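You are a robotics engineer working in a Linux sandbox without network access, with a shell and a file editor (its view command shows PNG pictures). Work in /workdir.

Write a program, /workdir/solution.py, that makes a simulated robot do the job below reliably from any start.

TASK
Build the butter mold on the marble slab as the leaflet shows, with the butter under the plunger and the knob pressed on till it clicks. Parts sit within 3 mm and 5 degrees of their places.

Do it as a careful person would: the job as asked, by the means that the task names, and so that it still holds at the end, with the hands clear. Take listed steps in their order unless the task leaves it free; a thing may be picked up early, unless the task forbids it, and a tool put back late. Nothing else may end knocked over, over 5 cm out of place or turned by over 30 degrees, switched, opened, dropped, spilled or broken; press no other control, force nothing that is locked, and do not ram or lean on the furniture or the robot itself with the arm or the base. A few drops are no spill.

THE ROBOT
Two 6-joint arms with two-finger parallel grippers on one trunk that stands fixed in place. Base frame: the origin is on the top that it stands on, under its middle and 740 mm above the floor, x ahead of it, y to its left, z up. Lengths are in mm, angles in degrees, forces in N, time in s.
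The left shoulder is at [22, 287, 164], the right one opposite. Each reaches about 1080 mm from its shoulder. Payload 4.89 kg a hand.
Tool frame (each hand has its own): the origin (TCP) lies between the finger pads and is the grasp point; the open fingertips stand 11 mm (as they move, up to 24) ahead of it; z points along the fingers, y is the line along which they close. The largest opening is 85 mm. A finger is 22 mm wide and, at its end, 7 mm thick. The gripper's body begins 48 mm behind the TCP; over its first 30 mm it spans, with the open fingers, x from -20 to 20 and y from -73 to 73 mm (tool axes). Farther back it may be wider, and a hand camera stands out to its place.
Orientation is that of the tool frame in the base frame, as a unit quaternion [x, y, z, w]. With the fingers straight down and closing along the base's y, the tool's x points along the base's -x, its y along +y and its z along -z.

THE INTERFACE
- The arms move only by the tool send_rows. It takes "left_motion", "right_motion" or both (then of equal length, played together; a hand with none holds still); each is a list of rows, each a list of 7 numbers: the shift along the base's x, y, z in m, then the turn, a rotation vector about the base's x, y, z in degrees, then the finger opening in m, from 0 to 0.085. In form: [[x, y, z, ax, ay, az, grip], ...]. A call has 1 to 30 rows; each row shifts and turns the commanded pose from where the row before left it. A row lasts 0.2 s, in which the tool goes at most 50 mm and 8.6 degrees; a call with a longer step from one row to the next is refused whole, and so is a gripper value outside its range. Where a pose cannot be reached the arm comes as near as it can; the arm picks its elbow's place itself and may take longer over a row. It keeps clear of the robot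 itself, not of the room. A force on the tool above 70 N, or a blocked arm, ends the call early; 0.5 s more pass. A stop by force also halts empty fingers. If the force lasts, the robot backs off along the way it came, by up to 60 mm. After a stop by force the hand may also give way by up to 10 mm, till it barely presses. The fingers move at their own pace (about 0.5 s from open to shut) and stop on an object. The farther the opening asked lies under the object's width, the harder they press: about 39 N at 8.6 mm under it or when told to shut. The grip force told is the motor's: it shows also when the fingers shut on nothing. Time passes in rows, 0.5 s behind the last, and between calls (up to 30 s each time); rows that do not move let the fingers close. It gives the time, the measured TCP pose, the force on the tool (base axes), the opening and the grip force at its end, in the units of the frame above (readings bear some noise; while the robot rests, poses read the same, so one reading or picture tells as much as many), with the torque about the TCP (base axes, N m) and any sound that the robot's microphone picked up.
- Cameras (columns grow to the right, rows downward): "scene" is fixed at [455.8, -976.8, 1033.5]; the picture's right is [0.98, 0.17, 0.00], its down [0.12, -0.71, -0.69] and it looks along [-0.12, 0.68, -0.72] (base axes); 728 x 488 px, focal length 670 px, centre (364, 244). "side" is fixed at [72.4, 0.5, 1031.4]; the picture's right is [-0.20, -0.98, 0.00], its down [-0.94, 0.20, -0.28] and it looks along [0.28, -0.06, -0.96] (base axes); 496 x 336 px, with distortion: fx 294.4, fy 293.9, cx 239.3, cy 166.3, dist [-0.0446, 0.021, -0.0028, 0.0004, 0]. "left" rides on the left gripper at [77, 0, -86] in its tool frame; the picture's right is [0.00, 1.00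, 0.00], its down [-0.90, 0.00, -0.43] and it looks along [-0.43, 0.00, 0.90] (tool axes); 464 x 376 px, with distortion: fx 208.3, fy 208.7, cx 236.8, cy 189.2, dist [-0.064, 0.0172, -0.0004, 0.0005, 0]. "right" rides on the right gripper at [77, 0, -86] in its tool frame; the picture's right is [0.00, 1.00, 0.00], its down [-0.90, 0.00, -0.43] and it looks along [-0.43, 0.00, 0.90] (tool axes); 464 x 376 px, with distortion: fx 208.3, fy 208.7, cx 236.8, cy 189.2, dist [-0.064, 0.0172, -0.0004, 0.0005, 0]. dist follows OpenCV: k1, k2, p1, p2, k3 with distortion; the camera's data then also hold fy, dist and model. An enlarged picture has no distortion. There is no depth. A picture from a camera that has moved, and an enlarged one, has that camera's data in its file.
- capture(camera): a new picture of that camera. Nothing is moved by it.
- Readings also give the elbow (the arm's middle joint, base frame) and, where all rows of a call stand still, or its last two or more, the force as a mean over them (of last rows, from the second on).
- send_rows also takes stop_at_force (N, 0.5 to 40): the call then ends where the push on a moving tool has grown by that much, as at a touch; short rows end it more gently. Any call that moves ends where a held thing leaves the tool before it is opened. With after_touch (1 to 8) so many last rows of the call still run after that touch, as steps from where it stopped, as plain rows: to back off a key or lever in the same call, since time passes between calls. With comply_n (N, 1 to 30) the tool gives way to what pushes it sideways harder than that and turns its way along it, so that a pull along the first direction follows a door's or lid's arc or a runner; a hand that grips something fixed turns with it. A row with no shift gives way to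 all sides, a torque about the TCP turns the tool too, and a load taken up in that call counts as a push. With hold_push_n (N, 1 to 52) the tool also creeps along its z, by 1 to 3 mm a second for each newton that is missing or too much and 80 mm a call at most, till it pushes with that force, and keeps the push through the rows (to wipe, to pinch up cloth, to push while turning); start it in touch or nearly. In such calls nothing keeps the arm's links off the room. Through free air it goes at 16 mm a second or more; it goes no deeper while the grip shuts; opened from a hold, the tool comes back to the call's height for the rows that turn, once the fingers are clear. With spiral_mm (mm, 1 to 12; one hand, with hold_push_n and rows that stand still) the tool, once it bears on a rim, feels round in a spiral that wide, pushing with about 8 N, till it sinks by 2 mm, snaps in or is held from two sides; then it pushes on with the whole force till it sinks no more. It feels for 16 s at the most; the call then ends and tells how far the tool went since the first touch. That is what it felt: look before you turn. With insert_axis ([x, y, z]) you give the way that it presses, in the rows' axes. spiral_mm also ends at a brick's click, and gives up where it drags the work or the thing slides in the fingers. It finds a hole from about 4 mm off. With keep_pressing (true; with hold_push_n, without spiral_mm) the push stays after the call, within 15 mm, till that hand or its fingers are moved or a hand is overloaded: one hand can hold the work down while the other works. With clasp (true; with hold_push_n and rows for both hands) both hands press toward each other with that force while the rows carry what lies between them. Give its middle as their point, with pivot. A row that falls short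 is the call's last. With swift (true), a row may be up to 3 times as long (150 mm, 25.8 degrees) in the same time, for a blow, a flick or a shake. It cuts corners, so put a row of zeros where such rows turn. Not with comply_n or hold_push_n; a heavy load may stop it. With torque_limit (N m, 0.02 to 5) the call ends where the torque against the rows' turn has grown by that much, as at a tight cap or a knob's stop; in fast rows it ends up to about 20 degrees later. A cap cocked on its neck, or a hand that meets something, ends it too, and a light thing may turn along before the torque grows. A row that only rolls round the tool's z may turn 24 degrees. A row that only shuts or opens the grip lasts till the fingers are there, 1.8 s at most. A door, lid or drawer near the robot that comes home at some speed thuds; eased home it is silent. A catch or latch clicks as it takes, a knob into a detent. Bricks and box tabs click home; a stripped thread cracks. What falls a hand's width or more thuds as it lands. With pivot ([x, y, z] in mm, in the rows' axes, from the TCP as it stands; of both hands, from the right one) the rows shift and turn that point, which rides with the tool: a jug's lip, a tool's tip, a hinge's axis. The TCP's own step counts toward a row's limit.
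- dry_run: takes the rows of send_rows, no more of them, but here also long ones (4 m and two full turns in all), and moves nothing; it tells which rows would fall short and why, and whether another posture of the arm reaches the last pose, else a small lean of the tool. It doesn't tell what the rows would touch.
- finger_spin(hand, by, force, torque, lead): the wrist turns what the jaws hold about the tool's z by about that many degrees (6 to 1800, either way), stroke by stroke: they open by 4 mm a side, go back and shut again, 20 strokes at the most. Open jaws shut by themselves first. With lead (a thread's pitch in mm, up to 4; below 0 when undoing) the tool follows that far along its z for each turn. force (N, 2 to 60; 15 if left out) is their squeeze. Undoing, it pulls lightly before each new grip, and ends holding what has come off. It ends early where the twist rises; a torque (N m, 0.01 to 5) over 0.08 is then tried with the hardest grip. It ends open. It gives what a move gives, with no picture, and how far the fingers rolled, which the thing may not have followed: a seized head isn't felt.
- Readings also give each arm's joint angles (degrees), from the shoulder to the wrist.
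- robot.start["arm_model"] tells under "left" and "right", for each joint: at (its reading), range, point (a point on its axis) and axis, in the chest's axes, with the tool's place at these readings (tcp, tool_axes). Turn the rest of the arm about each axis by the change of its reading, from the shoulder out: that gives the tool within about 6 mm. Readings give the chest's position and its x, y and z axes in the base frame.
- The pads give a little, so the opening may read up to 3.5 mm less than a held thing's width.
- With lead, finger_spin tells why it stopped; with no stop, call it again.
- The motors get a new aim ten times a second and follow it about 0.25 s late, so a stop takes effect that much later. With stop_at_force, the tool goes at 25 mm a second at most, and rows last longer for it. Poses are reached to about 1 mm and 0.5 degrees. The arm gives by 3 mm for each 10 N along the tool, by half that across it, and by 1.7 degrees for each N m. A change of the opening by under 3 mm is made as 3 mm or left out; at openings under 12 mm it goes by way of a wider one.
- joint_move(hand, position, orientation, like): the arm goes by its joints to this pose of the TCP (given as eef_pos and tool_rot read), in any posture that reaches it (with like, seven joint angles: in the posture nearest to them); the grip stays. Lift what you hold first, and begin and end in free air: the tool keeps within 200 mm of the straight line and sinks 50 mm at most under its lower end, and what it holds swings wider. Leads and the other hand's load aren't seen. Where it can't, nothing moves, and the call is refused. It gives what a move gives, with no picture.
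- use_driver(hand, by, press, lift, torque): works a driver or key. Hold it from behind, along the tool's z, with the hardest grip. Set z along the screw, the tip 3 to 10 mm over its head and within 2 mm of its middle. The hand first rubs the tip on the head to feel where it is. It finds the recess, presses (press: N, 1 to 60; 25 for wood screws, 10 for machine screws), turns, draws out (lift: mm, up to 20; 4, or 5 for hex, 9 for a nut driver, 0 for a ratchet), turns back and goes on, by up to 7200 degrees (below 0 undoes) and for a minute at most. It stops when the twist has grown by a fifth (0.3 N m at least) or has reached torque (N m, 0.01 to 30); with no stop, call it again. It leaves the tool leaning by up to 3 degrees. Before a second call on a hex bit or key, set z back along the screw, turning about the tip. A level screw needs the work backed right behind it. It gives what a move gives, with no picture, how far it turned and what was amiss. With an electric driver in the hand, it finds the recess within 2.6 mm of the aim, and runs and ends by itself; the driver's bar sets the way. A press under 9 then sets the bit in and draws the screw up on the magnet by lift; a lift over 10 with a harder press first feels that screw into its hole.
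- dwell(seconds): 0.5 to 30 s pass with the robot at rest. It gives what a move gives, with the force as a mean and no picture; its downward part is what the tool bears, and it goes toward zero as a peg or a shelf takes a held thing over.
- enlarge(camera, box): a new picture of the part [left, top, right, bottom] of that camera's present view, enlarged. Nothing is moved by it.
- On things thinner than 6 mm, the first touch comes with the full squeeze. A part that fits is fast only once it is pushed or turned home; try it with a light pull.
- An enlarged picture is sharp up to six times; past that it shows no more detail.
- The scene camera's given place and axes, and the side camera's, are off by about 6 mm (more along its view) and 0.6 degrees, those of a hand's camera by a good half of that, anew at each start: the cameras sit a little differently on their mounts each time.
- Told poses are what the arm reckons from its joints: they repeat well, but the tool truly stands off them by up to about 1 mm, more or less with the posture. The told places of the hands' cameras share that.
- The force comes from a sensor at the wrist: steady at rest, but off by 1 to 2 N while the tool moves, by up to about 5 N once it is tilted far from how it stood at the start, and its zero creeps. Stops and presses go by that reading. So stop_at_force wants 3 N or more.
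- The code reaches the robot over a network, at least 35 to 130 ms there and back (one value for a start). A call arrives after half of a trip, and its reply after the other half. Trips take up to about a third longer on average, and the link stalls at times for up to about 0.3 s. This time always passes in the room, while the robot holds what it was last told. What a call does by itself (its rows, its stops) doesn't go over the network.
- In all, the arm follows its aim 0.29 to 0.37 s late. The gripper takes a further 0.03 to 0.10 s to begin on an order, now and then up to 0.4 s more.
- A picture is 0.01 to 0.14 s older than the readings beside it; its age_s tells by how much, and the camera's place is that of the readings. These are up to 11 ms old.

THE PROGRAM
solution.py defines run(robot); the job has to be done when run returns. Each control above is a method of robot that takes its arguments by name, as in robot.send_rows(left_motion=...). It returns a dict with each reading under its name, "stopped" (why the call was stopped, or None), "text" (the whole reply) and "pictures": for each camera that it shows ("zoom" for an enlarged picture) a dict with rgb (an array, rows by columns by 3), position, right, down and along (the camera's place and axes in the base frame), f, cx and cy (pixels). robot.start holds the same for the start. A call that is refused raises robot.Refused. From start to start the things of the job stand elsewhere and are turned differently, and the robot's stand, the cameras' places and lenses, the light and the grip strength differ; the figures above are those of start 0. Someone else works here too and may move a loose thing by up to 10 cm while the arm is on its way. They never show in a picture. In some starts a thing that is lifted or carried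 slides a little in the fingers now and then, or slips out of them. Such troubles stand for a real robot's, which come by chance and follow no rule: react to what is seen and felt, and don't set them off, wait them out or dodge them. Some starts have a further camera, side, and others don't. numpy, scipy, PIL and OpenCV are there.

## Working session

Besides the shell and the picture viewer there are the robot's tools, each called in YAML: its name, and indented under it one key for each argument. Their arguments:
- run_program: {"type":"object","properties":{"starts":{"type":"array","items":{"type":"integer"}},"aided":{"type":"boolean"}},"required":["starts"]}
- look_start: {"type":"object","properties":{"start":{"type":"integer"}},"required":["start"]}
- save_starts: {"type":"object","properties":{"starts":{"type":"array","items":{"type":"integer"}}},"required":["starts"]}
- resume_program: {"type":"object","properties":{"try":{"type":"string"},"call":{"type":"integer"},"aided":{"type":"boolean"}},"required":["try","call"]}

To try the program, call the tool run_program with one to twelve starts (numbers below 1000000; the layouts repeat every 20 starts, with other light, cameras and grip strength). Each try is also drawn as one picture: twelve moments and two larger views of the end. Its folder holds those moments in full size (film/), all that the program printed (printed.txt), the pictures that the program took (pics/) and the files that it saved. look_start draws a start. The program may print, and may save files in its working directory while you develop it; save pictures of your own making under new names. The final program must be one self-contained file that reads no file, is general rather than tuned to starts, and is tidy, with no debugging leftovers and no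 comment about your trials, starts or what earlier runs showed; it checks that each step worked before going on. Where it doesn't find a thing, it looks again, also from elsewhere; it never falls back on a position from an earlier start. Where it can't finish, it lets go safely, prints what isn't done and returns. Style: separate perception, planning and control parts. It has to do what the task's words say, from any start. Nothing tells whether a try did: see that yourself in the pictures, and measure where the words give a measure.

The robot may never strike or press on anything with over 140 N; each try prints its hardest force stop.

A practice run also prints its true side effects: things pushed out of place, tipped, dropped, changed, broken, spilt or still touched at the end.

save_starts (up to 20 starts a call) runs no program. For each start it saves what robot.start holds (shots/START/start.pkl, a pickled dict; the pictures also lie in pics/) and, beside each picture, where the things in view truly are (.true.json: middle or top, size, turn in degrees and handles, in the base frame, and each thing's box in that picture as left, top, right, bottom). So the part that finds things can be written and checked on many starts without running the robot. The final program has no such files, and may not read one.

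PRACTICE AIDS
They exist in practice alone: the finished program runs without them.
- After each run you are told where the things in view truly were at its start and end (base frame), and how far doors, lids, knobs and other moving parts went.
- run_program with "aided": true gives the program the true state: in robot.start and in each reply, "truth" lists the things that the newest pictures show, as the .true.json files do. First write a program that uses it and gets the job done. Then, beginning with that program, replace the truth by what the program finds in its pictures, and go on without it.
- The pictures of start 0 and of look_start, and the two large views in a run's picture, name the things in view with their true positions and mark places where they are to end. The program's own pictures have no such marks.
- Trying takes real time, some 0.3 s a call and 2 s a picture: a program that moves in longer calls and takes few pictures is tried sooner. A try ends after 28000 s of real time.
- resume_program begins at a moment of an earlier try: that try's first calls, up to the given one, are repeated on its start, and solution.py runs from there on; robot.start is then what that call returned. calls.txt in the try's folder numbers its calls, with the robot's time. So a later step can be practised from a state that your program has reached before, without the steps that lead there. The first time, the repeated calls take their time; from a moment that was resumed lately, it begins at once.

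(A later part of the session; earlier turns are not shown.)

```bash
cd /workdir && cat dev/dbg.py dev/ed.py dev/h2.py dev/h3.py; ls dev runs
```

```text
# ---- development aids (not part of the final program) ----
import pickle, time, traceback
np.set_printoptions(precision=2, suppress=True, linewidth=170)
DBG = dict(n=0, b=None, calls=0, base=0, out=open('log.txt', 'w'))
SHAPES = {s.name: s for s in (LONG, SHORT, BUTTER, PLUNGER, YOKE, KNOB, SLAB, TRAY, RACK, LEAFLET, CAMERA_POST)}
def _overlay(v, things, scenery):
    im = np.clip(v.rgb * 1.2, 0, 255).astype(np.uint8)
    for t in things:
        m = match_edges(t, v, scenery, 1.0)
        if m is None: continue
        good = (m.weights > .3) & (abs(m.offsets) < max(.7, 1 / v.scale(t.centre)))
        for p, g in zip(v.project(apply(t.pose, m.marks)), good):
            cv2.circle(im, tuple(p.round().astype(int).tolist()), 0, (0, 255, 255) if g else (255, 0, 255), 2)
    return cv2.copyMakeBorder(im, 0, max(0, 384 - im.shape[0]), 0, max(0, 464 - im.shape[1]), 0)[:384, :464]
def _save(tag, views, things, scenery):
    DBG['n'] += 1
    cv2.imwrite(f"o{DBG['n']:03d}_{tag.replace(' ', '_')}.jpg", np.hstack([_overlay(v, things, scenery) for v in views])[..., ::-1])
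    return DBG['n']
def _say(*a, loud=False):
    head = f"[{DBG['calls'] + DBG['base']:3d} {DBG['b'].arms.reading['clock']:5.0f}]"
    _print(head, *a, file=DBG['out'], flush=True)
    if loud: _print(head, *a)
_print = print
def print(*a): _say(*a, loud=True)
def _wrap(owner, name, after):
    inner = owner[name] if isinstance(owner, dict) else getattr(owner, name)
    def outer(*a, **k):
        t0 = time.process_time(); DBG['depth'] = DBG.get('depth', 0) + 1
        try: r = inner(*a, **k)
        finally: DBG['depth'] -= 1
        DBG['dt'] = time.process_time() - t0
        after(r, *a, **k); return r
    if isinstance(owner, dict): owner[name] = outer
    else: setattr(owner, name, outer)
def _ypr(T): return Rotation.from_matrix(T[:3, :3]).as_euler('ZYX', degrees=True).round(1)
def _fitted(r, t, g, v, s, *f):
    import sys
    if sys._getframe(2).f_code.co_name != 'measure':
        _say(f"  fit {t} {r:.2f}", t.centre.round(1), _ypr(t.pose), '#', _save(f'fit_{t}', v, [t], s), f"{DBG['dt']:.1f}s", sys._getframe(2).f_code.co_name)
_wrap(globals(), 'best_fit', _fitted)
def _agree(r, t, v, s): DBG['views'] = v
_wrap(globals(), 'agreement', _agree)
def _measured(r, b, part, target, *g, **k):
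    _say(f"  measure {part} {r:.2f} off", untwist(inverse(part.nearest(target)) @ part.pose), '#', _save(f'm_{part}', DBG['views'], b.scene.mold + [part], b.scene.things), f"{DBG['dt']:.1f}s", _truth(part))
_wrap(Surveyor, 'measure', _measured)
def _F(a, h): return np.array(a.reading[h + '_contact_force'])
_wrap(Arms, 'feel', lambda r, a, h, g, f, p=0: _say('  feel', h, 'stop' if r else 'free', 'left', (g[:3, 3] - a.tool(h)[:3, 3]).round(2), 'F', _F(a, h), '' if 'as was asked' in (a.reading['stopped'] or 'as was asked') else a.reading['stopped']))
_wrap(Arms, 'press', lambda r, a, h, f, **k: _say('  push', h, f, k, a.tool(h)[:3, 3], 'F', _F(a, h), a.reading['stopped'] or ''))
_wrap(Arms, 'set_fingers', lambda r, a, h, o: o < 84 and _say('  fingers', h, round(o, 1), 'gap', a.gap(h), 'N', a.reading[h + '_gripper_force']))
_wrap(globals(), 'plan_pick', lambda r, sc, p, g: _say('plan_pick', r and (r[0].hand, str(r[0].load), r[1].tool[:3, 3].round(), 'lean', int(angle(r[1].tool[:3, 2], -UP)), 'open', r[1].opening, 'reared' * int(r[1].other.tool[2, 3] > 400), 'handovers', len(r[2].handovers), 'seat lean', int(angle(r[2].way.tool[:3, 2], -UP))), f"{DBG['dt']:.1f}s"))
_wrap(Arms, 'ease_in', lambda r, a, h: _say('  ease', h, a.tool(h)[:3, 3], 'F', _F(a, h), (a.reading['stopped'] or '')[22:90]))
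_wrap(Arms, 'spiral', lambda r, a, h: _say('  spiral', h, a.tool(h)[:3, 3], 'F', _F(a, h), (a.reading['stopped'] or '')[22:90]))
_wrap(Builder, 'drag', lambda r, b, p, t: _say('DRAG', p, p.centre, len(t), t[0]))
_wrap(Builder, 'hand_over', lambda r, b, h: _say('HANDOVER done'))
_wrap(Surveyor, 'inspect_level', lambda r, e, p: _say('  level', p, untwist(inverse(p.nearest(e.scene.slab.pose @ STEPS[4].place)) @ p.pose), _truth(p)))
def _looked(r, e, hand, *a): DBG['last_view'] = r
_wrap(Surveyor, 'look', _looked)
def _dump(r, e, p):
    v = DBG['last_view']; n = _save('level', [v], e.scene.mold + [p], e.scene.things)
    pickle.dump(dict(rgb=v.rgb.astype(np.float16), mounted=v.mounted, focal=v.focal, middle=v.middle, things=[(str(t), t.pose) for t in e.scene.mold + [p]], truth=DBG.get('truth')), open(f'level_{n}.pkl', 'wb'))
_wrap(Surveyor, 'inspect_level', _dump)
def _truth(part):
    T = {t['name']: t for t in DBG.get('truth') or []}
    if part.shape is BUTTER and 'cold butter block' in T and 'marble slab' in T:
        return 'TRUE', turn('z', -heading(part.pose))[:3, :3] @ (np.array(T['cold butter block']['centre']) - T['marble slab']['centre'])
    return ''
_wrap(globals(), 'plan_view', lambda r, s, *a: (r is None or DBG['dt'] > 4) and _say('plan_view', s.stance.hand, r is not None, f"{DBG['dt']:.1f}s"))
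_wrap(globals(), 'gone_from', lambda r, v, t, s: r and _say('gone', [str(x) for x in r], '#', _save('gone', [v], r, s), loud=True))
def _state(b):
    sc = b.scene; every = sc.things + sc.lost
    S = dict(things=[(str(t), t.pose, t in sc.lost) for t in every], built=[every.index(t) for t in sc.built], wall=sc.wall, gains=b.eyes.gains, mounts=b.eyes.mounts, asked=b.arms.asked,
             lenses={h: dict(f=l['f'], cx=l['cx'], cy=l['cy'], shape=l['rgb'].shape) for h, l in b.eyes.lenses.items() if h in HANDS}, call=DBG['calls'] + DBG['base'])
    pickle.dump(S, open(f"state_{S['call']}.pkl", 'wb')); _say('STATE', len(sc.built), 'built')
_wrap(Surveyor, 'survey', lambda r, e: _state(DBG['b']))
_wrap(Builder, 'advance', lambda r, b, step: _state(b))
class _Spy:
    def __init__(s, r): s.r = r; s.start = dict(r.start); s.start.setdefault('pictures', {}); s.Refused = r.Refused
    def __getattr__(s, n):
        def call(**k):
            DBG['calls'] += 1; r = getattr(s.r, n)(**k); DBG['text'] = r['text']; DBG['truth'] = r.get('truth') or DBG.get('truth')
            extra = [l for l in r['text'].splitlines() if any(w in l.lower() for w in ('sound', 'snap', 'click', 'thud', 'heard', 'short', 'slip', 'touch')) and not l.startswith('stopped')]
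            if extra or (r.get('stopped') and 'stop_at_force' not in k and 'spiral_mm' not in k): _say('      >>', n, r.get('stopped'), extra)
            return r
        return call
_init = Builder.__init__
def _new(s, r):
    _init(s, r); DBG['b'] = s
    if 'RESUME' in globals():
        S = pickle.loads(RESUME); sc = s.scene; every = [Thing(SHAPES[n], p) for n, p, _ in S['things']]
        sc.things = [t for t, e in zip(every, S['things']) if not e[2]]; sc.lost = [t for t in every if t not in sc.things]
        sc.built = [every[i] for i in S['built']]; sc.slab = next(t for t in every if t.shape is SLAB); sc.wall = S['wall']
        s.eyes.gains, s.eyes.mounts, s.arms.asked, DBG['base'] = S['gains'], S['mounts'], S['asked'], S['call']
        s.eyes.lenses = {h: dict(l, rgb=np.zeros(l['shape'])) for h, l in S['lenses'].items()}
        s.eyes.survey = lambda: None
Builder.__init__ = _new
_run = run
def run(robot):
    try: _run(_Spy(robot)); _say('END built', len(DBG['b'].scene.built), loud=True)
    except Exception: _print(traceback.format_exc())
def edit(p,*pairs):
    p='/workdir/'+p; s=open(p).read()
    for a,b in pairs:
        if isinstance(a,tuple):
            assert s.count(a[0])==1,(a[0],s.count(a[0]))
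            i=s.index(a[0]); j=s.index(a[1],i) if a[1] else len(s); s=s[:i]+b+s[j:]
        else:
            assert s.count(a)==1,(a,s.count(a)); s=s.replace(a,b)
    open(p,'w').write(s)
import sys,pickle,glob,time,re,os; _d=f'/tmp/sol{os.getpid()}'; os.system(f'mkdir -p {_d}; cat /workdir/src/[0-9]*.py > {_d}/solution.py'); sys.path.insert(0,_d)
from solution import *
import solution as S
np.set_printoptions(precision=2,suppress=True,linewidth=170)
SHAPES = {s.name: s for s in (LONG, SHORT, BUTTER, PLUNGER, YOKE, KNOB, SLAB, TRAY, RACK, LEAFLET, CAMERA_POST)}
def states(run): return sorted(glob.glob(f'/workdir/runs/{run}/state_*.pkl'),key=lambda f:int(f.split('_')[-1][:-4]))
def load(run,idx=-1):
    D=pickle.load(open(states(run)[idx],'rb')); sc=Scene(); every=[Thing(SHAPES[n],p) for n,p,_ in D['things']]
    sc.things=[t for t,e in zip(every,D['things']) if not e[2]]; sc.lost=[t for t in every if t not in sc.things]
    sc.built=[every[i] for i in D['built']]; sc.slab=next(t for t in every if t.shape is SLAB); sc.wall=D['wall']
    return sc
def put(thing,centre,ypr):
    thing.pose=shift(*centre)@pose(Rotation.from_euler('ZYX',ypr,degrees=True).as_matrix())@shift(*-thing.shape.centre)
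def ypr(T): return Rotation.from_matrix(T[:3, :3]).as_euler('ZYX', degrees=True).round(1)
from h2 import *
import json
def pic(run,n):
    J=json.load(open(f'/workdir/runs/{run}/pics/{n:03d}_zoom.json')); J['rgb']=cv2.imread(f'/workdir/runs/{run}/pics/{n:03d}_zoom.png')[...,::-1].copy(); J['n']=n
    axes=np.array([J['right'],J['down'],J['along']]).T
    J['pose']=pose(Rotation.from_matrix(axes).as_matrix(),J['position'])
    return J
def pics(run): return sorted(int(os.path.basename(f)[:-9]) for f in glob.glob(f'/workdir/runs/{run}/pics/*_zoom.png'))
def truth(start):
    T=[]
    for c in ('scene','side','left','right'):
        f=f'/workdir/shots/{start}/pics/000_{c}.true.json'
        if os.path.exists(f): T+=json.load(open(f))['things']
    return T
def true_slab(start):
    t=next(t for t in truth(start) if t['name']=='marble slab'); return shift(*t['centre'][:2],0)@turn('z',t['yaw'])
def overlay(v,things,scenery):
    im=np.clip(v.rgb*1.2,0,255).astype(np.uint8)
    for t in things:
        m=match_edges(t,v,scenery,1.0)
        if m is None: continue
        good=(m.weights>.3)&(abs(m.offsets)<max(.7,1/v.scale(t.centre)))
        for p,g in zip(v.project(apply(t.pose,m.marks)),good): cv2.circle(im,tuple(p.round().astype(int).tolist()),0,(0,255,255) if g else (255,0,255),2)
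    return cv2.copyMakeBorder(im,0,max(0,384-im.shape[0]),0,max(0,464-im.shape[1]),0)[:384,:464]
def montage(ims,cols,out='/tmp/m.png'):
    h=max(i.shape[0] for i in ims); w=max(i.shape[1] for i in ims); M=np.zeros((h*((len(ims)+cols-1)//cols),w*cols,3),np.uint8)
    for n,i in enumerate(ims): M[n//cols*h:n//cols*h+i.shape[0],n%cols*w:n%cols*w+i.shape[1]]=i
    cv2.imwrite(out,M[...,::-1])
def by_call(run):
    calls=[int(l.split()[0]) for l in open(f'/workdir/runs/{run}/calls.txt') if 'enlarge' in l]
    return dict(zip(calls,pics(run)))
dev:
cal9.pkl
col0.py
col1.py
cols.pkl
dbg.py
dims.py
dims2.py
dims3.py
ed.py
exp10.py
exp11.py
exp2.py
exp3.py
exp4.py
exp5.py
exp6.py
exp7.py
exp8.py
exp9.py
fit0.py
gather1.py
gather2.py
h.py
h2.py
h3.py
kin0.py
log.txt
mounts.pkl
selfc.py
show.py
t1.py
t10.py
t11.py
t12.py
t13.py
t14.py
t15.py
t16.py
t17.py
t18.py
t19.py
t2.py
t3.py
t4.py
t5.py
t6.py
t7.py
t8.py
t9.py

runs:
002_start0
003_start9
004_start0
005_start9
006_start7
007_start20
007_start24
007_start28
007_start37
008_start21
008_start22
008_start23
008_start25
008_start26
008_start29
008_start30
008_start31
008_start33
008_start35
008_start36
008_start39
010_start25
011_start25
012_start25
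013_start25
014_start25
015_start25
016_start25
017_start25
018_start25
019_start40
019_start41
019_start42
019_start43
019_start44
019_start45
019_start46
019_start47
019_start48
019_start49
020_start41
021_start41
022_start45
023_start45
024_start41
025_start50
025_start51
025_start52
025_start53
025_start54
025_start55
025_start56
025_start57
025_start58
025_start59
027_start19
028_start51
029_start51
030_start53
031_start51
032_start51
```

```bash
cd /workdir && cat dev/t18.py dev/t19.py dev/t12.py dev/exp11.py; cat summ.py
```

```text
from h3 import *
def groups(run):
    P=[pic(run,n) for n in pics(run)[:30]]
    f0=P[0]['f']; wide=[i for i,J in enumerate(P) if abs(J['f']-P[1]['f'])<.5 and J['position'][2]>420 and J['position'][1]>0]
    # wide: 1 (leaflet), 2 (first find), second find, first part
    out={}
    for hand,(a,b) in zip(HANDS,((wide[1],wide[2]),(wide[2],wide[3]))):
        seg=P[a+1:b]; k=max(i for i,J in enumerate(seg) if J['position'][2]>425)
        out[hand]=(P[a],seg[:k],seg[k:])
    return dict(right=white_balance(P[0]['rgb']),left=white_balance(P[1]['rgb'])),out
def view(J,hand,gains,mount=np.eye(4)):
    return View(J,gains[hand],mount,screens(Stance(hand,J['pose']@inverse(CAMERA),85),resting(OTHER[hand])))
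RUNS=[f'019_start{s}' for s in range(40,50)]+[f'025_start{s}' for s in range(50,60)]
if __name__=='__main__':
  for run in RUNS[int(sys.argv[1])::2]:
    start=int(run[-2:]); gains,G=groups(run); sc=load(run,0); things=[t for t in sc.things if t.shape in (LEAFLET,CAMERA_POST)]
    L=[l for l in open(f'../runs/{run}/log.txt') if 'fit slab' in l]; c=np.array(re.findall(r'\[([^]]*)\]',L[0])[1].split(),float); yaw=float(re.findall(r'\[([^]]*)\]',L[0])[2].split()[0])
    T=true_slab(start); print(run,'final',(sc.slab.centre-T[:3,3])[:2],end=' ')
    for hand in HANDS:
        views=[view(J,hand,gains) for J in G[hand][2]]
        slab=Thing(SLAB,shift(c[0],c[1],0)@turn('z',yaw)); ch=fit({slab:LEVEL},views,things,(14,12,*COARSE,1),MOUNT_ERROR)
        print('|',hand,len(views),round(agreement(slab,views,things),2),(slab.centre-T[:3,3])[:2],untwist(ch).round(1),end=' ')
    print()
from t18 import *
NAME={'long board':'long mold board','short board':'short mold board','butter':'cold butter block','plunger':'butter plunger','yoke':'mold yoke','knob':'plunger knob','rack':'green rack board','tray':'green parts board'}
for run in RUNS[int(sys.argv[1])::2]:
    start=int(run[-2:]); D=pickle.load(open(states(run)[0],'rb')); sc=load(run,0); TR=truth(start)
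    order=[s.shape.name for s in STEPS]+['rack','tray']
    for l in open(f'../runs/{run}/log.txt'):
        if 'STATE' in l: break
        m=re.match(r'\[ *(\d+) +\d+\] +fit (.*) (\d\.\d\d) \[([^]]*)\] \[([^]]*)\].*spot',l)
        if not m or m[2]=='slab': continue
        J=pic(run,by_call(run)[int(m[1])]); hand='left' if J['position'][1]>30 else 'right'; t=Thing(SHAPES[m[2]]); put(t,np.array(m[4].split(),float),np.array(m[5].split(),float))
        v=view(J,hand,D['gains'],D['mounts'][hand])
        known=[o for o in sc.things if str(o) not in order or order.index(str(o))<order.index(m[2])]
        fit({t:FIXED},[v],known,(1,))
        M=match_edges(t,v,known,1.0); col=colours_met(t,v,known)
        if M is None or not col: continue
        e=np.mean((abs(M.offsets)<max(.7,1/v.scale(t.centre)))&(M.weights>.3))
        px=v.project(apply(t.pose,t.shape.marks)); inframe=np.mean(np.all((px>0)&(px<v.size),1))
        ok=min([length(t.centre-x['centre']) for x in TR if x['name']==NAME[m[2]]] or [-1])
        print(f"{'TRUE ' if ok<9 else 'FALSE'} {m[2]:12s} old {m[3]} edges {e:.2f} col {np.mean(col):.2f} frame {inframe:.2f} shown {len(col)/sum(len(s.inside) for s in t.shape.solids):.2f} sqrt {e*np.mean(col)**.5:.2f} {start} {m[1]} {ok:.0f}")
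from h2 import *
def report(sc,part,step,drag=True):
    goal=seating(sc,step); t=time.time(); r=plan_pick(sc,[part],goal); dt=time.time()-t
    if r is None:
        s='NONE %.1fs'%dt
        if drag:
            t=time.time(); T=drags_into_the_clear(sc,part); d=next((d for d in T[:20] if plan_touch(sc,part,20,spread(50,25),d)),None)
            s+=' drag %s %.1fs '%(d,time.time()-t)
            if d is not None: part.pose=shift(*d)@part.pose; s+=report(sc,part,step,drag-1 if drag is not True else 1)
        return s
    st,w,D=r; s='%s lean %d open %d other %s exit %s'%(st.hand,angle(w.tool[:3,2],-UP),w.opening-st.opening,'home' if w.other.tool[2,3]<400 else 'reared',int(angle(w.above[:3,3]-w.tool[:3,3],UP)))
    for h in D.handovers: s+=' -> hand(%s %d/%d)'%(h.taker.hand,angle(h.giving.tool[:3,2],-UP),angle(h.taking.tool[:3,2],-UP))
    return s+' -> seat lean %d %.1fs'%(angle(D.way.tool[:3,2],-UP),dt)
if __name__=='__main__':
  for run,c,a in (('019_start40',(207.5,-354,13.8),(121.6,4.5,-7.6)),('019_start41',(184,-288,14),(160.5,0,0)),('019_start43',(205,-283.6,16.6),(147.5,4.1,-17.7)),('019_start47',(137.8,-241.6,5.8),(71.5,0,0)),('019_start48',(134,-162,6),(96,0,0))):
    sc=load(run); y=sc.loose(YOKE)[0]; put(y,c,a); print(run,report(sc,y,STEPS[6]))
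  sc=load('019_start45'); b=sc.loose(SHORT)[0]; put(b,(369.4,200.8,5),(0,0,90)); print(len(sc.built),report(sc,b,STEPS[len(sc.built)]))
  for n in (40,44,46,48):
    sc=load('019_start%d'%n,3); print(n,len(sc.built),report(sc,sc.loose(SHORT)[0],STEPS[3]))

def _press(self):
    arms = self.arms
    hand, way = plan_touch(self.scene, self.scene.built[-1], 0, (0,))
    self.touch(hand, way)
    _say('touch', arms.tool(hand)[2, 3], arms.aims[hand][2, 3], _F(arms, hand), loud=True)
    if UPBY: arms.send(hand, [np.r_[0, 0, UPBY, 0, 0, 0]] + [STILL] * 2)
    arms.send(hand, [np.r_[0, 0, -DEPTH / ROWS, 0, 0, 0]] * ROWS + [STILL, np.r_[0, 0, DEPTH + 10, 0, 0, 0], STILL])
    _say(round(arms.tool(hand)[2, 3], 2), _F(arms, hand), arms.clicked, loud=True)
    arms.rise(hand, 35)
DEPTH, UPBY, ROWS = 17, 0, 3
Builder.press_knob = _press
import json,glob,pickle
for s in range(20):
    d=pickle.load(open(f'shots/{s}/start.pkl','rb'))
    print('== start',s,list(d['pictures']),d['left_eef_pos'],d['right_eef_pos'],d['chest position'])
    seen={}
    for f in glob.glob(f'shots/{s}/pics/*.true.json'):
        for t in json.load(open(f))['things']:
            seen[(t['name'],tuple(t['centre']))]=t
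    for k in sorted(seen):
        t=seen[k]
        print('  ',t['name'],[int(x) for x in t['centre']],[int(x) for x in t['size']],t['yaw'],t['tilt'],t['foot_top_z'],{a:b for a,b in t.items() if a not in('name','centre','size','yaw','tilt','foot_top_z','box')} or '')
```

```bash
cd /workdir && cat runs/025_start50/log.txt | head -150
```

```text
[  8     8]   fit slab 0.71 [245.5   7.3  14. ] [83.1  0.   0. ] # 1 0.5s spot
[ 20    31]   fit slab 0.71 [245.5   7.3  14. ] [83.1  0.   0. ] # 2 0.5s spot
[ 34    63]   fit long board 0.95 [322.9 265.1  36.2] [96.4  0.3 -0.3] # 3 0.5s spot
[ 35    63]   fit long board 0.82 [215.1 252.8  36.1] [96.4  0.1 -0.1] # 4 0.5s spot
[ 36    63]   fit long board 0.23 [499.7 546.7  81. ] [-40.3  85.7  38.5] # 5 0.2s spot
[ 37    63]   fit long board 0.67 [211.3 292.6  81. ] [ 120.7   82.  -155.5] # 6 0.4s spot
[ 39    63]   fit long board 0.81 [215.1 252.8  36.1] [96.4  0.1 -0.1] # 7 0.4s spot
[ 40    63]   fit long board 0.00 [542.2 586.   11. ] [-136.7  -17.3   93.7] # 8 0.1s spot
[ 42    63]   fit short board 0.53 [157.9 245.1  39.9] [96.5  2.7 10. ] # 9 0.5s spot
[ 43    63]   fit short board 0.72 [270.8 257.5  39.9] [96.1  2.8 -5.1] # 10 0.7s spot
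[ 44    63]   fit short board 0.70 [270.8 257.6  39.8] [96.2  2.3 -5.2] # 11 0.6s spot
[ 45    63]   fit short board 0.48 [161.  246.4  40.1] [96.3 -0.2  0.1] # 12 0.4s spot
[ 47    63]   fit short board 0.49 [161.1 246.5  40.1] [96.3 -0.4  0.1] # 13 0.5s spot
[ 48    63]   fit short board 0.49 [161.  246.4  40. ] [96.4 -0.4  0.2] # 14 0.4s spot
[ 50    63]   fit butter 0.96 [ 282.7 -188.2   21.6] [51.8  1.3 -0.2] # 15 0.4s spot
[ 52    63]   fit plunger 0.93 [ 359.5 -357.3   39.8] [172.3   0.1   0. ] # 16 0.5s spot
[ 54    63]   fit yoke 0.88 [  95.4 -280.3   12.3] [-0.4 -7.9  0.6] # 17 0.6s spot
[ 55    63]   fit yoke 0.21 [ 157.9 -149.    72. ] [ 58.9  84.7 -25.9] # 18 0.4s spot
[ 57    63]   fit knob 0.93 [ 141.4 -125.7   23.3] [41.5 -2.5 39.2] # 19 0.4s spot
[ 59    63]   fit rack 0.62 [241.6 255.2  10. ] [96.4 -0.  -0. ] # 20 1.4s spot
[ 61    63]   fit tray 0.80 [ 260.5 -263.1    9. ] [-93.7  -0.    0. ] # 21 0.7s spot
[ 61    63] STATE 0 built
[ 63    63] plan_pick ('left', 'long board', array([323., 265.,  59.]), 'lean', 0, 'open', 30, '', 'handovers', 0, 'seat lean', 0) 0.3s
[ 67    96]   fit long board 0.89 [322.2 264.7  37.1] [96.5 -0.1 -0. ] # 22 1.0s locate
[ 67    96] plan_pick ('left', 'long board', array([322., 265.,  60.]), 'lean', 0, 'open', 30, '', 'handovers', 0, 'seat lean', 0) 0.2s
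[ 68    99]   fingers left 30 gap 30.4 N 0.0
[ 70   105]   fit long board 0.92 [322.3 264.3  37.2] [96.4 -0.1 -0.2] # 23 0.1s confirm_unmoved
[ 71   108]   feel left free left [-1.04 -0.19  0.03] F [ 0.2  0.1 -0.2] 
[ 72   109]   fingers left 0 gap 10.0 N 30.8
[ 78   128]   measure long board 0.91 off [ 0.43 -0.03 66.    0.65 -0.07  0.16] # 24 0.5s 
[ 79   131]   feel left free left [-0.65 -0.09  0.1 ] F [ 0.2 -0.1 -0.9] 
[ 81   131]   measure long board 0.88 off [ 0.3  -0.66 12.03  0.11 -0.21  0.03] # 25 0.6s 
[ 82   133]   feel left free left [-0.76 -0.01 -0.23] F [ 0.2  0.  -0.8] 
[ 83   135]   feel left stop left [-0.11 -0.21 -8.33] F [-1.  -0.3  0.2] 
[ 84   137]   ease left [213.5  21.5  71.4] F [-1.   1.1  8.7] 
[ 85   138]   feel left stop left [ 0.1  -0.1  -2.43] F [-0.6  0.3  2.1] 
[ 86   139]   fingers left 30 gap 30.0 N 0.1
[ 89   142]   measure long board 0.91 off [ 0.26 -0.41  0.31 -0.03 -0.09  0.08] # 26 0.6s 
[ 89   142] STATE 1 built
[ 98   167]   fit long board 0.88 [215.4 252.7  37. ] [96.4 -0.1  0.1] # 27 1.0s locate
[ 98   167] plan_pick ('left', 'long board', array([216., 248.,  61.]), 'lean', 10, 'open', 30, '', 'handovers', 0, 'seat lean', 9) 0.2s
[ 99   170]   fingers left 30 gap 30.0 N 0.0
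[102   182]   fit long board 0.95 [215.1 253.4  37.5] [96.5 -0.3  0.2] # 28 0.2s confirm_unmoved
[103   186]   feel left free left [-1.43 -0.62 -2.05] F [ 0.4  0.5 -0.8] 
[104   187]   fingers left 0 gap 10.0 N 30.8
[111   211]   measure long board 0.86 off [-2.35  0.23 65.1  -0.33  0.39  0.11] # 29 0.6s 
[112   214]   feel left free left [-0.07 -1.2  -1.62] F [ 0.2 -0.5  0. ] 
[114   214]   measure long board 0.88 off [-1.14 -0.31 13.47  0.13  0.    0.18] # 30 0.6s 
[115   216]   feel left free left [ 0.5  -0.18 -1.37] F [ 0.1 -0.2  0. ] 
[116   219]   feel left free left [ 0.4  -0.25 -2.27] F [-0.2 -1.2  2.7] 
[117   220]   fingers left 30 gap 30.4 N 0.0
[120   223]   measure long board 0.91 off [-0.38 -0.03  0.12 -0.25  0.09  0.12] # 31 0.6s 
[120   223] STATE 2 built
[126   237] plan_pick ('left', 'short board', array([270., 258.,  51.]), 'lean', 5, 'open', 30, '', 'handovers', 0, 'seat lean', 0) 0.3s
[131   250]   fit short board 0.51 [270.3 259.3  40.9] [96.4 -0.2  0.1] # 32 1.5s locate
[131   250]   fit short board 0.51 [270.3 259.3  40.9] [96.4 -0.2  0.1] # 33 1.5s locate
[131   250] Trying again: the short board does not lie where it was seen.
[136   258]   fit short board 0.71 [272.8 258.   39.8] [96.2  2.3 -5.6] # 34 0.7s spot
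[137   258]   fit short board 0.69 [272.8 258.   39.9] [96.2  2.1 -5.6] # 35 0.6s spot
[137   258] plan_pick ('left', 'short board', array([272., 258.,  50.]), 'lean', 6, 'open', 30, '', 'handovers', 0, 'seat lean', 0) 1.2s
[141   273]   fit short board 0.61 [269.9 258.9  41.1] [96.4 -0.1  0.2] # 36 1.2s locate
[141   273]   fit short board 0.61 [269.9 258.9  41.1] [96.4 -0.2  0.2] # 37 1.3s locate
[141   273] plan_pick ('left', 'short board', array([270., 259.,  52.]), 'lean', 0, 'open', 30, '', 'handovers', 0, 'seat lean', 0) 0.2s
[142   279]   fingers left 30 gap 29.6 N 0.1
[144   283]   fit short board 0.73 [270.4 258.5  41.4] [96.5 -0.4  0.7] # 38 0.4s confirm_unmoved
[145   288]   feel left free left [-0.09 -0.31 -0.11] F [ 0.  -0.3  0. ] 
[146   289]   fingers left 0 gap 10.0 N 30.8
[151   302]   measure short board 0.76 off [-0.51 -1.65 84.55 -0.66 -0.15  0.2 ] # 39 0.7s 
[152   305]   feel left free left [-0.54 -0.33 -0.24] F [0.3 0.  0.1] 
[154   305]   measure short board 0.74 off [-0.54 -0.51 56.54 -0.12  0.01 -0.03] # 40 0.9s 
[155   307]   feel left free left [-0.46 -0.44 -0.64] F [0.1 0.3 0.5] 
[157   316]   feel left stop left [ 0.14 -0.05 -2.44] F [ 0.3 -0.3  0.4] 
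[158   318]   fingers left 30 gap 30.0 N 0.2
[161   319]   measure short board 0.69 off [-0.1  -0.27 -0.   -0.61 -0.28 -0.09] # 41 1.3s 
[161   319] STATE 3 built
[170   338]   fit short board 0.70 [163.4 247.4  41.1] [96.5 -0.1 -0.2] # 42 1.3s locate
[170   338]   fit short board 0.70 [163.4 247.4  41. ] [96.5 -0.1 -0.2] # 43 1.2s locate
[170   338] plan_pick ('left', 'short board', array([164., 243.,  53.]), 'lean', 10, 'open', 30, '', 'handovers', 0, 'seat lean', 10) 0.2s
[171   344]   fingers left 30 gap 30.4 N 0.0
[173   346]   fit short board 0.75 [163.2 246.7  41.3] [96.4 -0.3  0.3] # 44 0.3s confirm_unmoved
[174   351]   feel left free left [ 0.71 -0.01 -0.92] F [ 0.6  0.5 -0.1] 
[175   352]   fingers left 0 gap 10.0 N 30.0
[180   367]   measure short board 0.76 off [-0.49 -1.08 84.24 -0.3  -0.15  0.04] # 45 0.9s 
[181   370]   feel left free left [ 0.32  0.38 -0.43] F [-0.1  0.6 -0.3] 
[183   370]   measure short board 0.77 off [ 0.54  0.28 56.4   0.09 -0.33  0.19] # 46 0.8s 
[184   372]   feel left free left [ 0.5   0.12 -0.18] F [ 0.   0.5 -0.3] 
[185   378]   feel left stop left [  0.2   -0.6  -25.18] F [ 0.   1.2 -0.7] 
[186   380]   ease left [241.8 -33.   81.8] F [ 0.3  0.4 -0.7] 
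[187   382]   feel left stop left [-0.3   0.1  -2.08] F [-0.2  0.4  0.8] 
[188   384]   fingers left 30 gap 30.0 N 0.0
[191   386]   measure short board 0.72 off [ 0.79  0.16  0.03 -0.34 -0.11 -0.51] # 47 0.9s 
[191   386] STATE 4 built
[200   409]   fit butter 0.98 [ 282.6 -187.9   23.8] [51.7 -0.2  0.2] # 48 0.6s locate
[200   409] plan_pick ('right', 'butter', array([ 283., -188.,   47.]), 'lean', 0, 'open', 68, '', 'handovers', 0, 'seat lean', 0) 0.2s
[201   412]   fingers right 68 gap 68.0 N 0.1
[204   421]   fit butter 0.96 [ 282.6 -188.4   23.9] [51.8 -0.1 -0. ] # 49 0.1s confirm_unmoved
[205   425]   feel right free left [0.73 1.41 0.64] F [-0.2  0.6  0.7] 
[206   426]   fingers right 42.5 gap 45.2 N 8.7
[211   442]   measure butter 0.87 off [  0.6   -0.76 107.17   0.98   0.36  -0.28] # 50 0.8s 
[212   446]   feel right free left [ 0.24 -0.4   0.1 ] F [ 0.1  0.  -1. ] 
[214   446]   measure butter 0.80 off [ 0.71  1.34 55.61  1.79 -0.11  0.22] # 51 0.9s 
[215   448]   feel right free left [0.49 0.13 0.15] F [ 0.4  0.4 -0.6] 
[217   448]   measure butter 0.81 off [-0.3   0.44 56.03  0.28  0.26 -0.33] # 52 0.9s 
[218   450]   feel right free left [0.44 0.05 0.35] F [ 0.   0.3 -0.9] 
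[219   453]   feel right free left [0.15 0.04 0.69] F [ 0.   0.3 -0.8] 
[220   455]   fingers right 68 gap 67.6 N 0.1
[223   457]   measure butter 0.75 off [-0.07 -0.66  0.   -0.    0.    0.21] # 53 0.9s 
[228   471]   level butter [-0.43 -2.8   0.   -0.    0.   -0.02] 
[230   477]   fingers left 20 gap 20.4 N 0.1
[232   483]   feel left free left [-0.61  0.05  0.32] F [ 0.  -0.3  0.2] 
[233   486]   feel left stop left [-0.71  0.25 -6.48] F [-0.2 -0.5  0.8] 
[235   489]   feel left free left [-0.63  0.97 -0.3 ] F [ 1.3 -0.2  2.7] 
[237   491] DRAG butter [245.99  16.65  43.  ] 1 [-2.73  0.77 -0.  ]
[241   501]   level butter [-0.77  1.09  0.   -0.    0.    0.26] 
[241   501] STATE 5 built
[249   519]   fit plunger 0.91 [ 358.4 -356.4   41.5] [172.3  -0.1  -0. ] # 56 0.7s locate
[249   519] plan_pick ('right', 'plunger', array([ 358., -356.,   61.]), 'lean', 0, 'open', 36, '', 'handovers', 0, 'seat lean', 0) 0.2s
[250   522]   fingers right 36 gap 36.4 N 0.1
[253   530]   fit plunger 0.94 [ 359.  -356.7   41.8] [172.3   0.2  -0. ] # 57 0.1s confirm_unmoved
[254   533]   feel right free left [-0.96 -1.31  0.33] F [0.  0.1 0.2] 
[255   535]   fingers right 6 gap 16.0 N 24.0
[260   549]   measure plunger 0.90 off [-1.37  0.04 66.43 -0.06  0.49  4.42] # 58 1.1s 
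[262   555]   feel right free left [-0.34  0.02 -0.03] F [-0.3  0.2 -0.1] 
[264   555]   measure plunger 0.88 off [-0.06  0.26 26.02  0.07 -0.21  0.11] # 59 0.9s 
[265   557]   feel right free left [-0.11 -0.22 -0.02] F [ 0.   0.  -0.1] 
[266   562]   feel right stop left [-0.39 -0.67 -1.32] F [0.1 0.5 2.4] 
[267   563]   fingers right 36 gap 35.6 N 0.0
[270   565]   measure plunger 0.86 off [-0.59  0.88  0.31  0.55  0.03  0.15] # 60 1.1s 
[270   565] STATE 6 built
[279   581]   fit yoke 0.81 [  96.  -279.9   15.3] [-0.3 -8.  -0.2] # 61 0.7s locate
[279   581] plan_pick ('left', 'yoke', array([ 123., -280.,   39.]), 'lean', 41, 'open', 44, 'reared', 'handovers', 0, 'seat lean', 49) 13.1s
[281   602]   fingers left 44 gap 44.9 N 0.0
[283   608]   fit yoke 0.73 [  96.7 -279.6   15.3] [-0.2 -8.  -0. ] # 62 0.4s confirm_unmoved
[284   614]   feel left free left [ 1.29 -0.75  0.49] F [ 0.8  1.6 -1.1] 
[285   615]   fingers left 26 gap 36.0 N 28.2
[291   633]   measure yoke 0.84 off [ 2.18  0.08 75.07  0.05 -6.75  0.33] # 63 0.8s 
[293   638]   feel left free left [-0.15  0.18  0.45] F [-0.2 -2.7  2.8] 
[295   638]   measure yoke 0.84 off [-0.09 -0.5  48.64  0.01  0.05  0.33] # 64 1.1s 
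[296   640]   feel left free left [-0.38  0.1   0.49] F [-0.2 -2.6  2.8] 
[298   649]   feel left stop left [ 0.29  0.28 -2.01] F [ 0.2 -3.   3.5] 
[299   650]   fingers left 56 gap 56.0 N 0.0
[302   652]   measure yoke 0.90 off [-0.43  0.14  0.2   0.05 -0.04 -0.08] # 65 1.1s 
[302   652] STATE 7 built
[311   675]   fit knob 0.94 [ 142.8 -127.4   18.3] [ 0.3  1.4 -0.8] # 66 0.6s locate
[311   675] plan_pick ('right', 'knob', array([ 143., -127.,   37.]), 'lean', 1, 'open', 58, '', 'handovers', 0, 'seat lean', 0) 6.1s
[312   683]   fingers right 58 gap 58.4 N 0.1
[314   687]   fit knob 0.93 [ 142.9 -127.5   18.4] [1.7 2.7 1.6] # 67 0.1s confirm_unmoved
[315   691]   feel right free left [-0.17 -0.73 -1.51] F [-0.3  0.3  0.5] 
[316   693]   fingers right 28 gap 36.8 N 30.0
[321   706]   measure knob 0.85 off [-0.93 -0.04 41.5   0.08 -1.13 -0.  ] # 68 1.1s 
```

```bash
cd /workdir && cp -r src src_v3 && tail -22 runs/025_start50/log.txt; tail -22 runs/025_start53/log.txt; tail -15 runs/032_start51/log.txt; tail -12 runs/031_start51/log.txt; tail -30 runs/025_start51/log.txt
```

```text
[311   675]   fit knob 0.94 [ 142.8 -127.4   18.3] [ 0.3  1.4 -0.8] # 66 0.6s locate
[311   675] plan_pick ('right', 'knob', array([ 143., -127.,   37.]), 'lean', 1, 'open', 58, '', 'handovers', 0, 'seat lean', 0) 6.1s
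[312   683]   fingers right 58 gap 58.4 N 0.1
[314   687]   fit knob 0.93 [ 142.9 -127.5   18.4] [1.7 2.7 1.6] # 67 0.1s confirm_unmoved
[315   691]   feel right free left [-0.17 -0.73 -1.51] F [-0.3  0.3  0.5] 
[316   693]   fingers right 28 gap 36.8 N 30.0
[321   706]   measure knob 0.85 off [-0.93 -0.04 41.5   0.08 -1.13 -0.  ] # 68 1.1s 
[322   710]   feel right free left [ 0.47 -0.32 -0.31] F [ 0.2  0.4 -0.1] 
[324   710]   measure knob 0.81 off [-0.37  0.4  14.37  0.42 -0.26 -0.  ] # 69 1.0s 
[325   712]   feel right free left [ 0.7  -0.23 -0.37] F [0.3 0.7 0.1] 
[326   714]   feel right stop left [ 0.46 -0.09 -9.17] F [0.  0.5 0. ] 
[327   716]   ease right [246.6  18.9 153. ] F [-0.8 -0.7  7.1] 
[328   718]   feel right free left [-0.2  -0.2  -1.27] F [-0.9 -1.3  9.5] 
[329   720]   fingers right 58 gap 58.4 N 0.1
[332   722]   measure knob 0.93 off [ 0.2   0.53  1.42 -0.35  0.36 -0.  ] # 70 1.1s 
[332   722] STATE 8 built
[336   734]   fingers left 0 gap 0.0 N 24.4
[338   739]   feel left free left [-0.01 -0.46  0.21] F [ 0.5 -0.3  0. ] 
[339   741]   feel left stop left [ 0.09 -0.56 -5.89] F [ 0.1 -0.7  0.4] 
[340   741]       >> send_rows None ['heard: snap']
[340   744]   push left 14 {} [246.6  18.3 174.4] F [-2.1 -0.1 12.5] 
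[343   752] END built 8
[281   590]   fit knob 0.93 [ 250.8 -205.9   24.1] [-0.2 -0.3 -1.6] # 57 0.5s spot
[285   602]   fit knob 0.96 [ 250.7 -205.7   26.3] [-0.9  0.4 -0.4] # 58 0.5s locate
[285   602] plan_pick ('right', 'knob', array([ 251., -206.,   45.]), 'lean', 0, 'open', 58, '', 'handovers', 0, 'seat lean', 0) 0.5s
[286   604]   fingers right 58 gap 58.3 N 0.1
[288   607]   fit knob 0.92 [ 250.5 -206.2   26.4] [-1.   1.  -0.3] # 59 0.1s confirm_unmoved
[289   610]   feel right free left [-0.45 -0.97  0.13] F [-0.3 -0.2  0.7] 
[290   612]   fingers right 28 gap 37.2 N 23.5
[295   624]   measure knob 0.88 off [ 0.19 -0.94 40.68 -0.55 -1.33  0.  ] # 60 0.9s 
[296   627]   feel right free left [ 0.28 -0.28 -0.58] F [ 0.1 -0.1  0.7] 
[298   627]   measure knob 0.85 off [ 0.36  0.55 14.72  0.43 -0.75  0.  ] # 61 1.2s 
[299   630]   feel right free left [ 0.19 -0.24 -1.04] F [ 0.4 -0.6 -0.2] 
[300   633]   feel right stop left [-0.25 -0.59 -3.14] F [ 0.1 -0.2  1.9] 
[301   634]   fingers right 58 gap 58.3 N 0.0
[304   636]   measure knob 0.95 off [ 0.12  0.29  1.59 -0.22  0.27  0.  ] # 62 1.2s 
[304   636] STATE 8 built
[308   647]   fingers left 0 gap 0.0 N 16.4
[310   652]   feel left free left [ 0.44 -0.61 -0.12] F [ 0.7  0.8 -0.5] 
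[311   654]   feel left stop left [ 0.44 -0.41 -6.32] F [0.7 0.5 0.4] 
[312   658]   push left 14 {} [258.1  45.4 172.9] F [ 0.6  0.9 13.3] 
[313   658]       >> send_rows None ['heard: snap']
[313   661]   push left 22 {} [258.4  44.9 174. ] F [-0.2  1.7 22.2] 
[316   668] END built 8
[345   778]   fingers right 0 gap 0.0 N 18.6
[347   783]   feel right free left [-0.41 -0.09  0.19] F [-0.7  0.5  0.4] 
[348   786]   feel right stop left [-0.21  0.01 -5.51] F [-0.9  0.4  1.3] 
[348   786] touch 175.2 175.17944204052728 [-0.9  0.4  1.3]
[349   786]       >> send_rows None ['heard: snap']
[349   788] 184.9 [-1.2  0.5 -0.2] True
[352   795] END built 8
[345   778]   fingers right 0 gap 0.0 N 18.6
[347   783]   feel right free left [-0.51  0.01  0.19] F [-0.8  0.5  0.3] 
[348   786]   feel right stop left [-0.41  0.11 -5.61] F [-1.4  0.5  0.9] 
[348   786] touch 175.3 175.29912221933324 [-1.4  0.5  0.9]
[349   786]       >> send_rows None ['heard: snap']
[349   787] 173.7 [-3.6 -4.  35.7] True
[352   794] END built 8
[298   669]   fingers right 26 gap 35.8 N 24.9
[303   686]   measure yoke 0.90 off [ 0.81 -0.27 76.35 -0.62 -0.58  0.2 ] # 56 1.0s 
[304   689]   feel right free left [ 0.82 -0.37 -0.52] F [-1.2  0.7 -0.6] 
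[306   689]   measure yoke 0.87 off [ 0.22  0.97 49.41 -0.24  0.16  0.33] # 57 1.0s 
[307   691]   feel right free left [-0.03 -0.18 -0.39] F [-1.1  1.  -0.3] 
[309   700]   feel right stop left [-0.12 -0.54 -2.39] F [-1.1  1.6  1.1] 
[310   701]   fingers right 56 gap 56.3 N 0.1
[313   703]   measure yoke 0.87 off [ 0.66 -0.07  0.42  0.36  0.11  0.32] # 58 1.2s 
[313   703] STATE 7 built
[322   726]   fit knob 0.92 [ 337.9 -119.3   18.4] [-77.9   2.1  -2.2] # 59 0.6s locate
[322   726] plan_pick ('right', 'knob', array([ 339., -120.,   37.]), 'lean', 3, 'open', 58, '', 'handovers', 0, 'seat lean', 0) 0.4s
[323   729]   fingers right 58 gap 58.2 N 0.1
[325   732]   fit knob 0.93 [ 338.6 -119.8   18.6] [-80.1   1.4   2.5] # 60 0.1s confirm_unmoved
[326   737]   feel right free left [ 0.66 -0.58 -0.65] F [-1.1 -0.3  0. ] 
[327   739]   fingers right 28 gap 37.8 N 27.1
[332   754]   measure knob 0.80 off [-0.51  0.29 40.74  0.92 -1.31  0.  ] # 61 0.9s 
[333   758]   feel right free left [ 0.47 -0.7  -0.04] F [-0.7  0.8 -0.1] 
[335   758]   measure knob 0.82 off [-0.69  0.41 13.96  1.02  0.7   0.  ] # 62 1.0s 
[336   760]   feel right free left [ 0.25 -0.13  0.35] F [-1.3 -0.1  0. ] 
[337   763]   feel right stop left [-0.3  -0.41 -2.95] F [-1.2  0.   2.2] 
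[338   764]   fingers right 58 gap 58.2 N 0.1
[341   767]   measure knob 0.93 off [-0.43 -0.12  1.2  -0.17  0.04 -0.  ] # 63 1.0s 
[341   767] STATE 8 built
[345   779]   fingers right 0 gap 0.0 N 18.6
[347   784]   feel right free left [ 0.49 -0.39  0.29] F [-0.8  0.2  0.6] 
[348   787]   feel right stop left [ 0.29 -0.49 -5.81] F [-0.8  0.3  0.1] 
[349   790]   push right 14 {} [341.8  41.8 172.3] F [-1.  -0.4 13.4] 
[350   790]       >> send_rows None ['heard: snap']
[350   793]   push right 22 {} [342.3  42.  170.5] F [-2.1 -2.5 23.8] 
[353   800] END built 8
```

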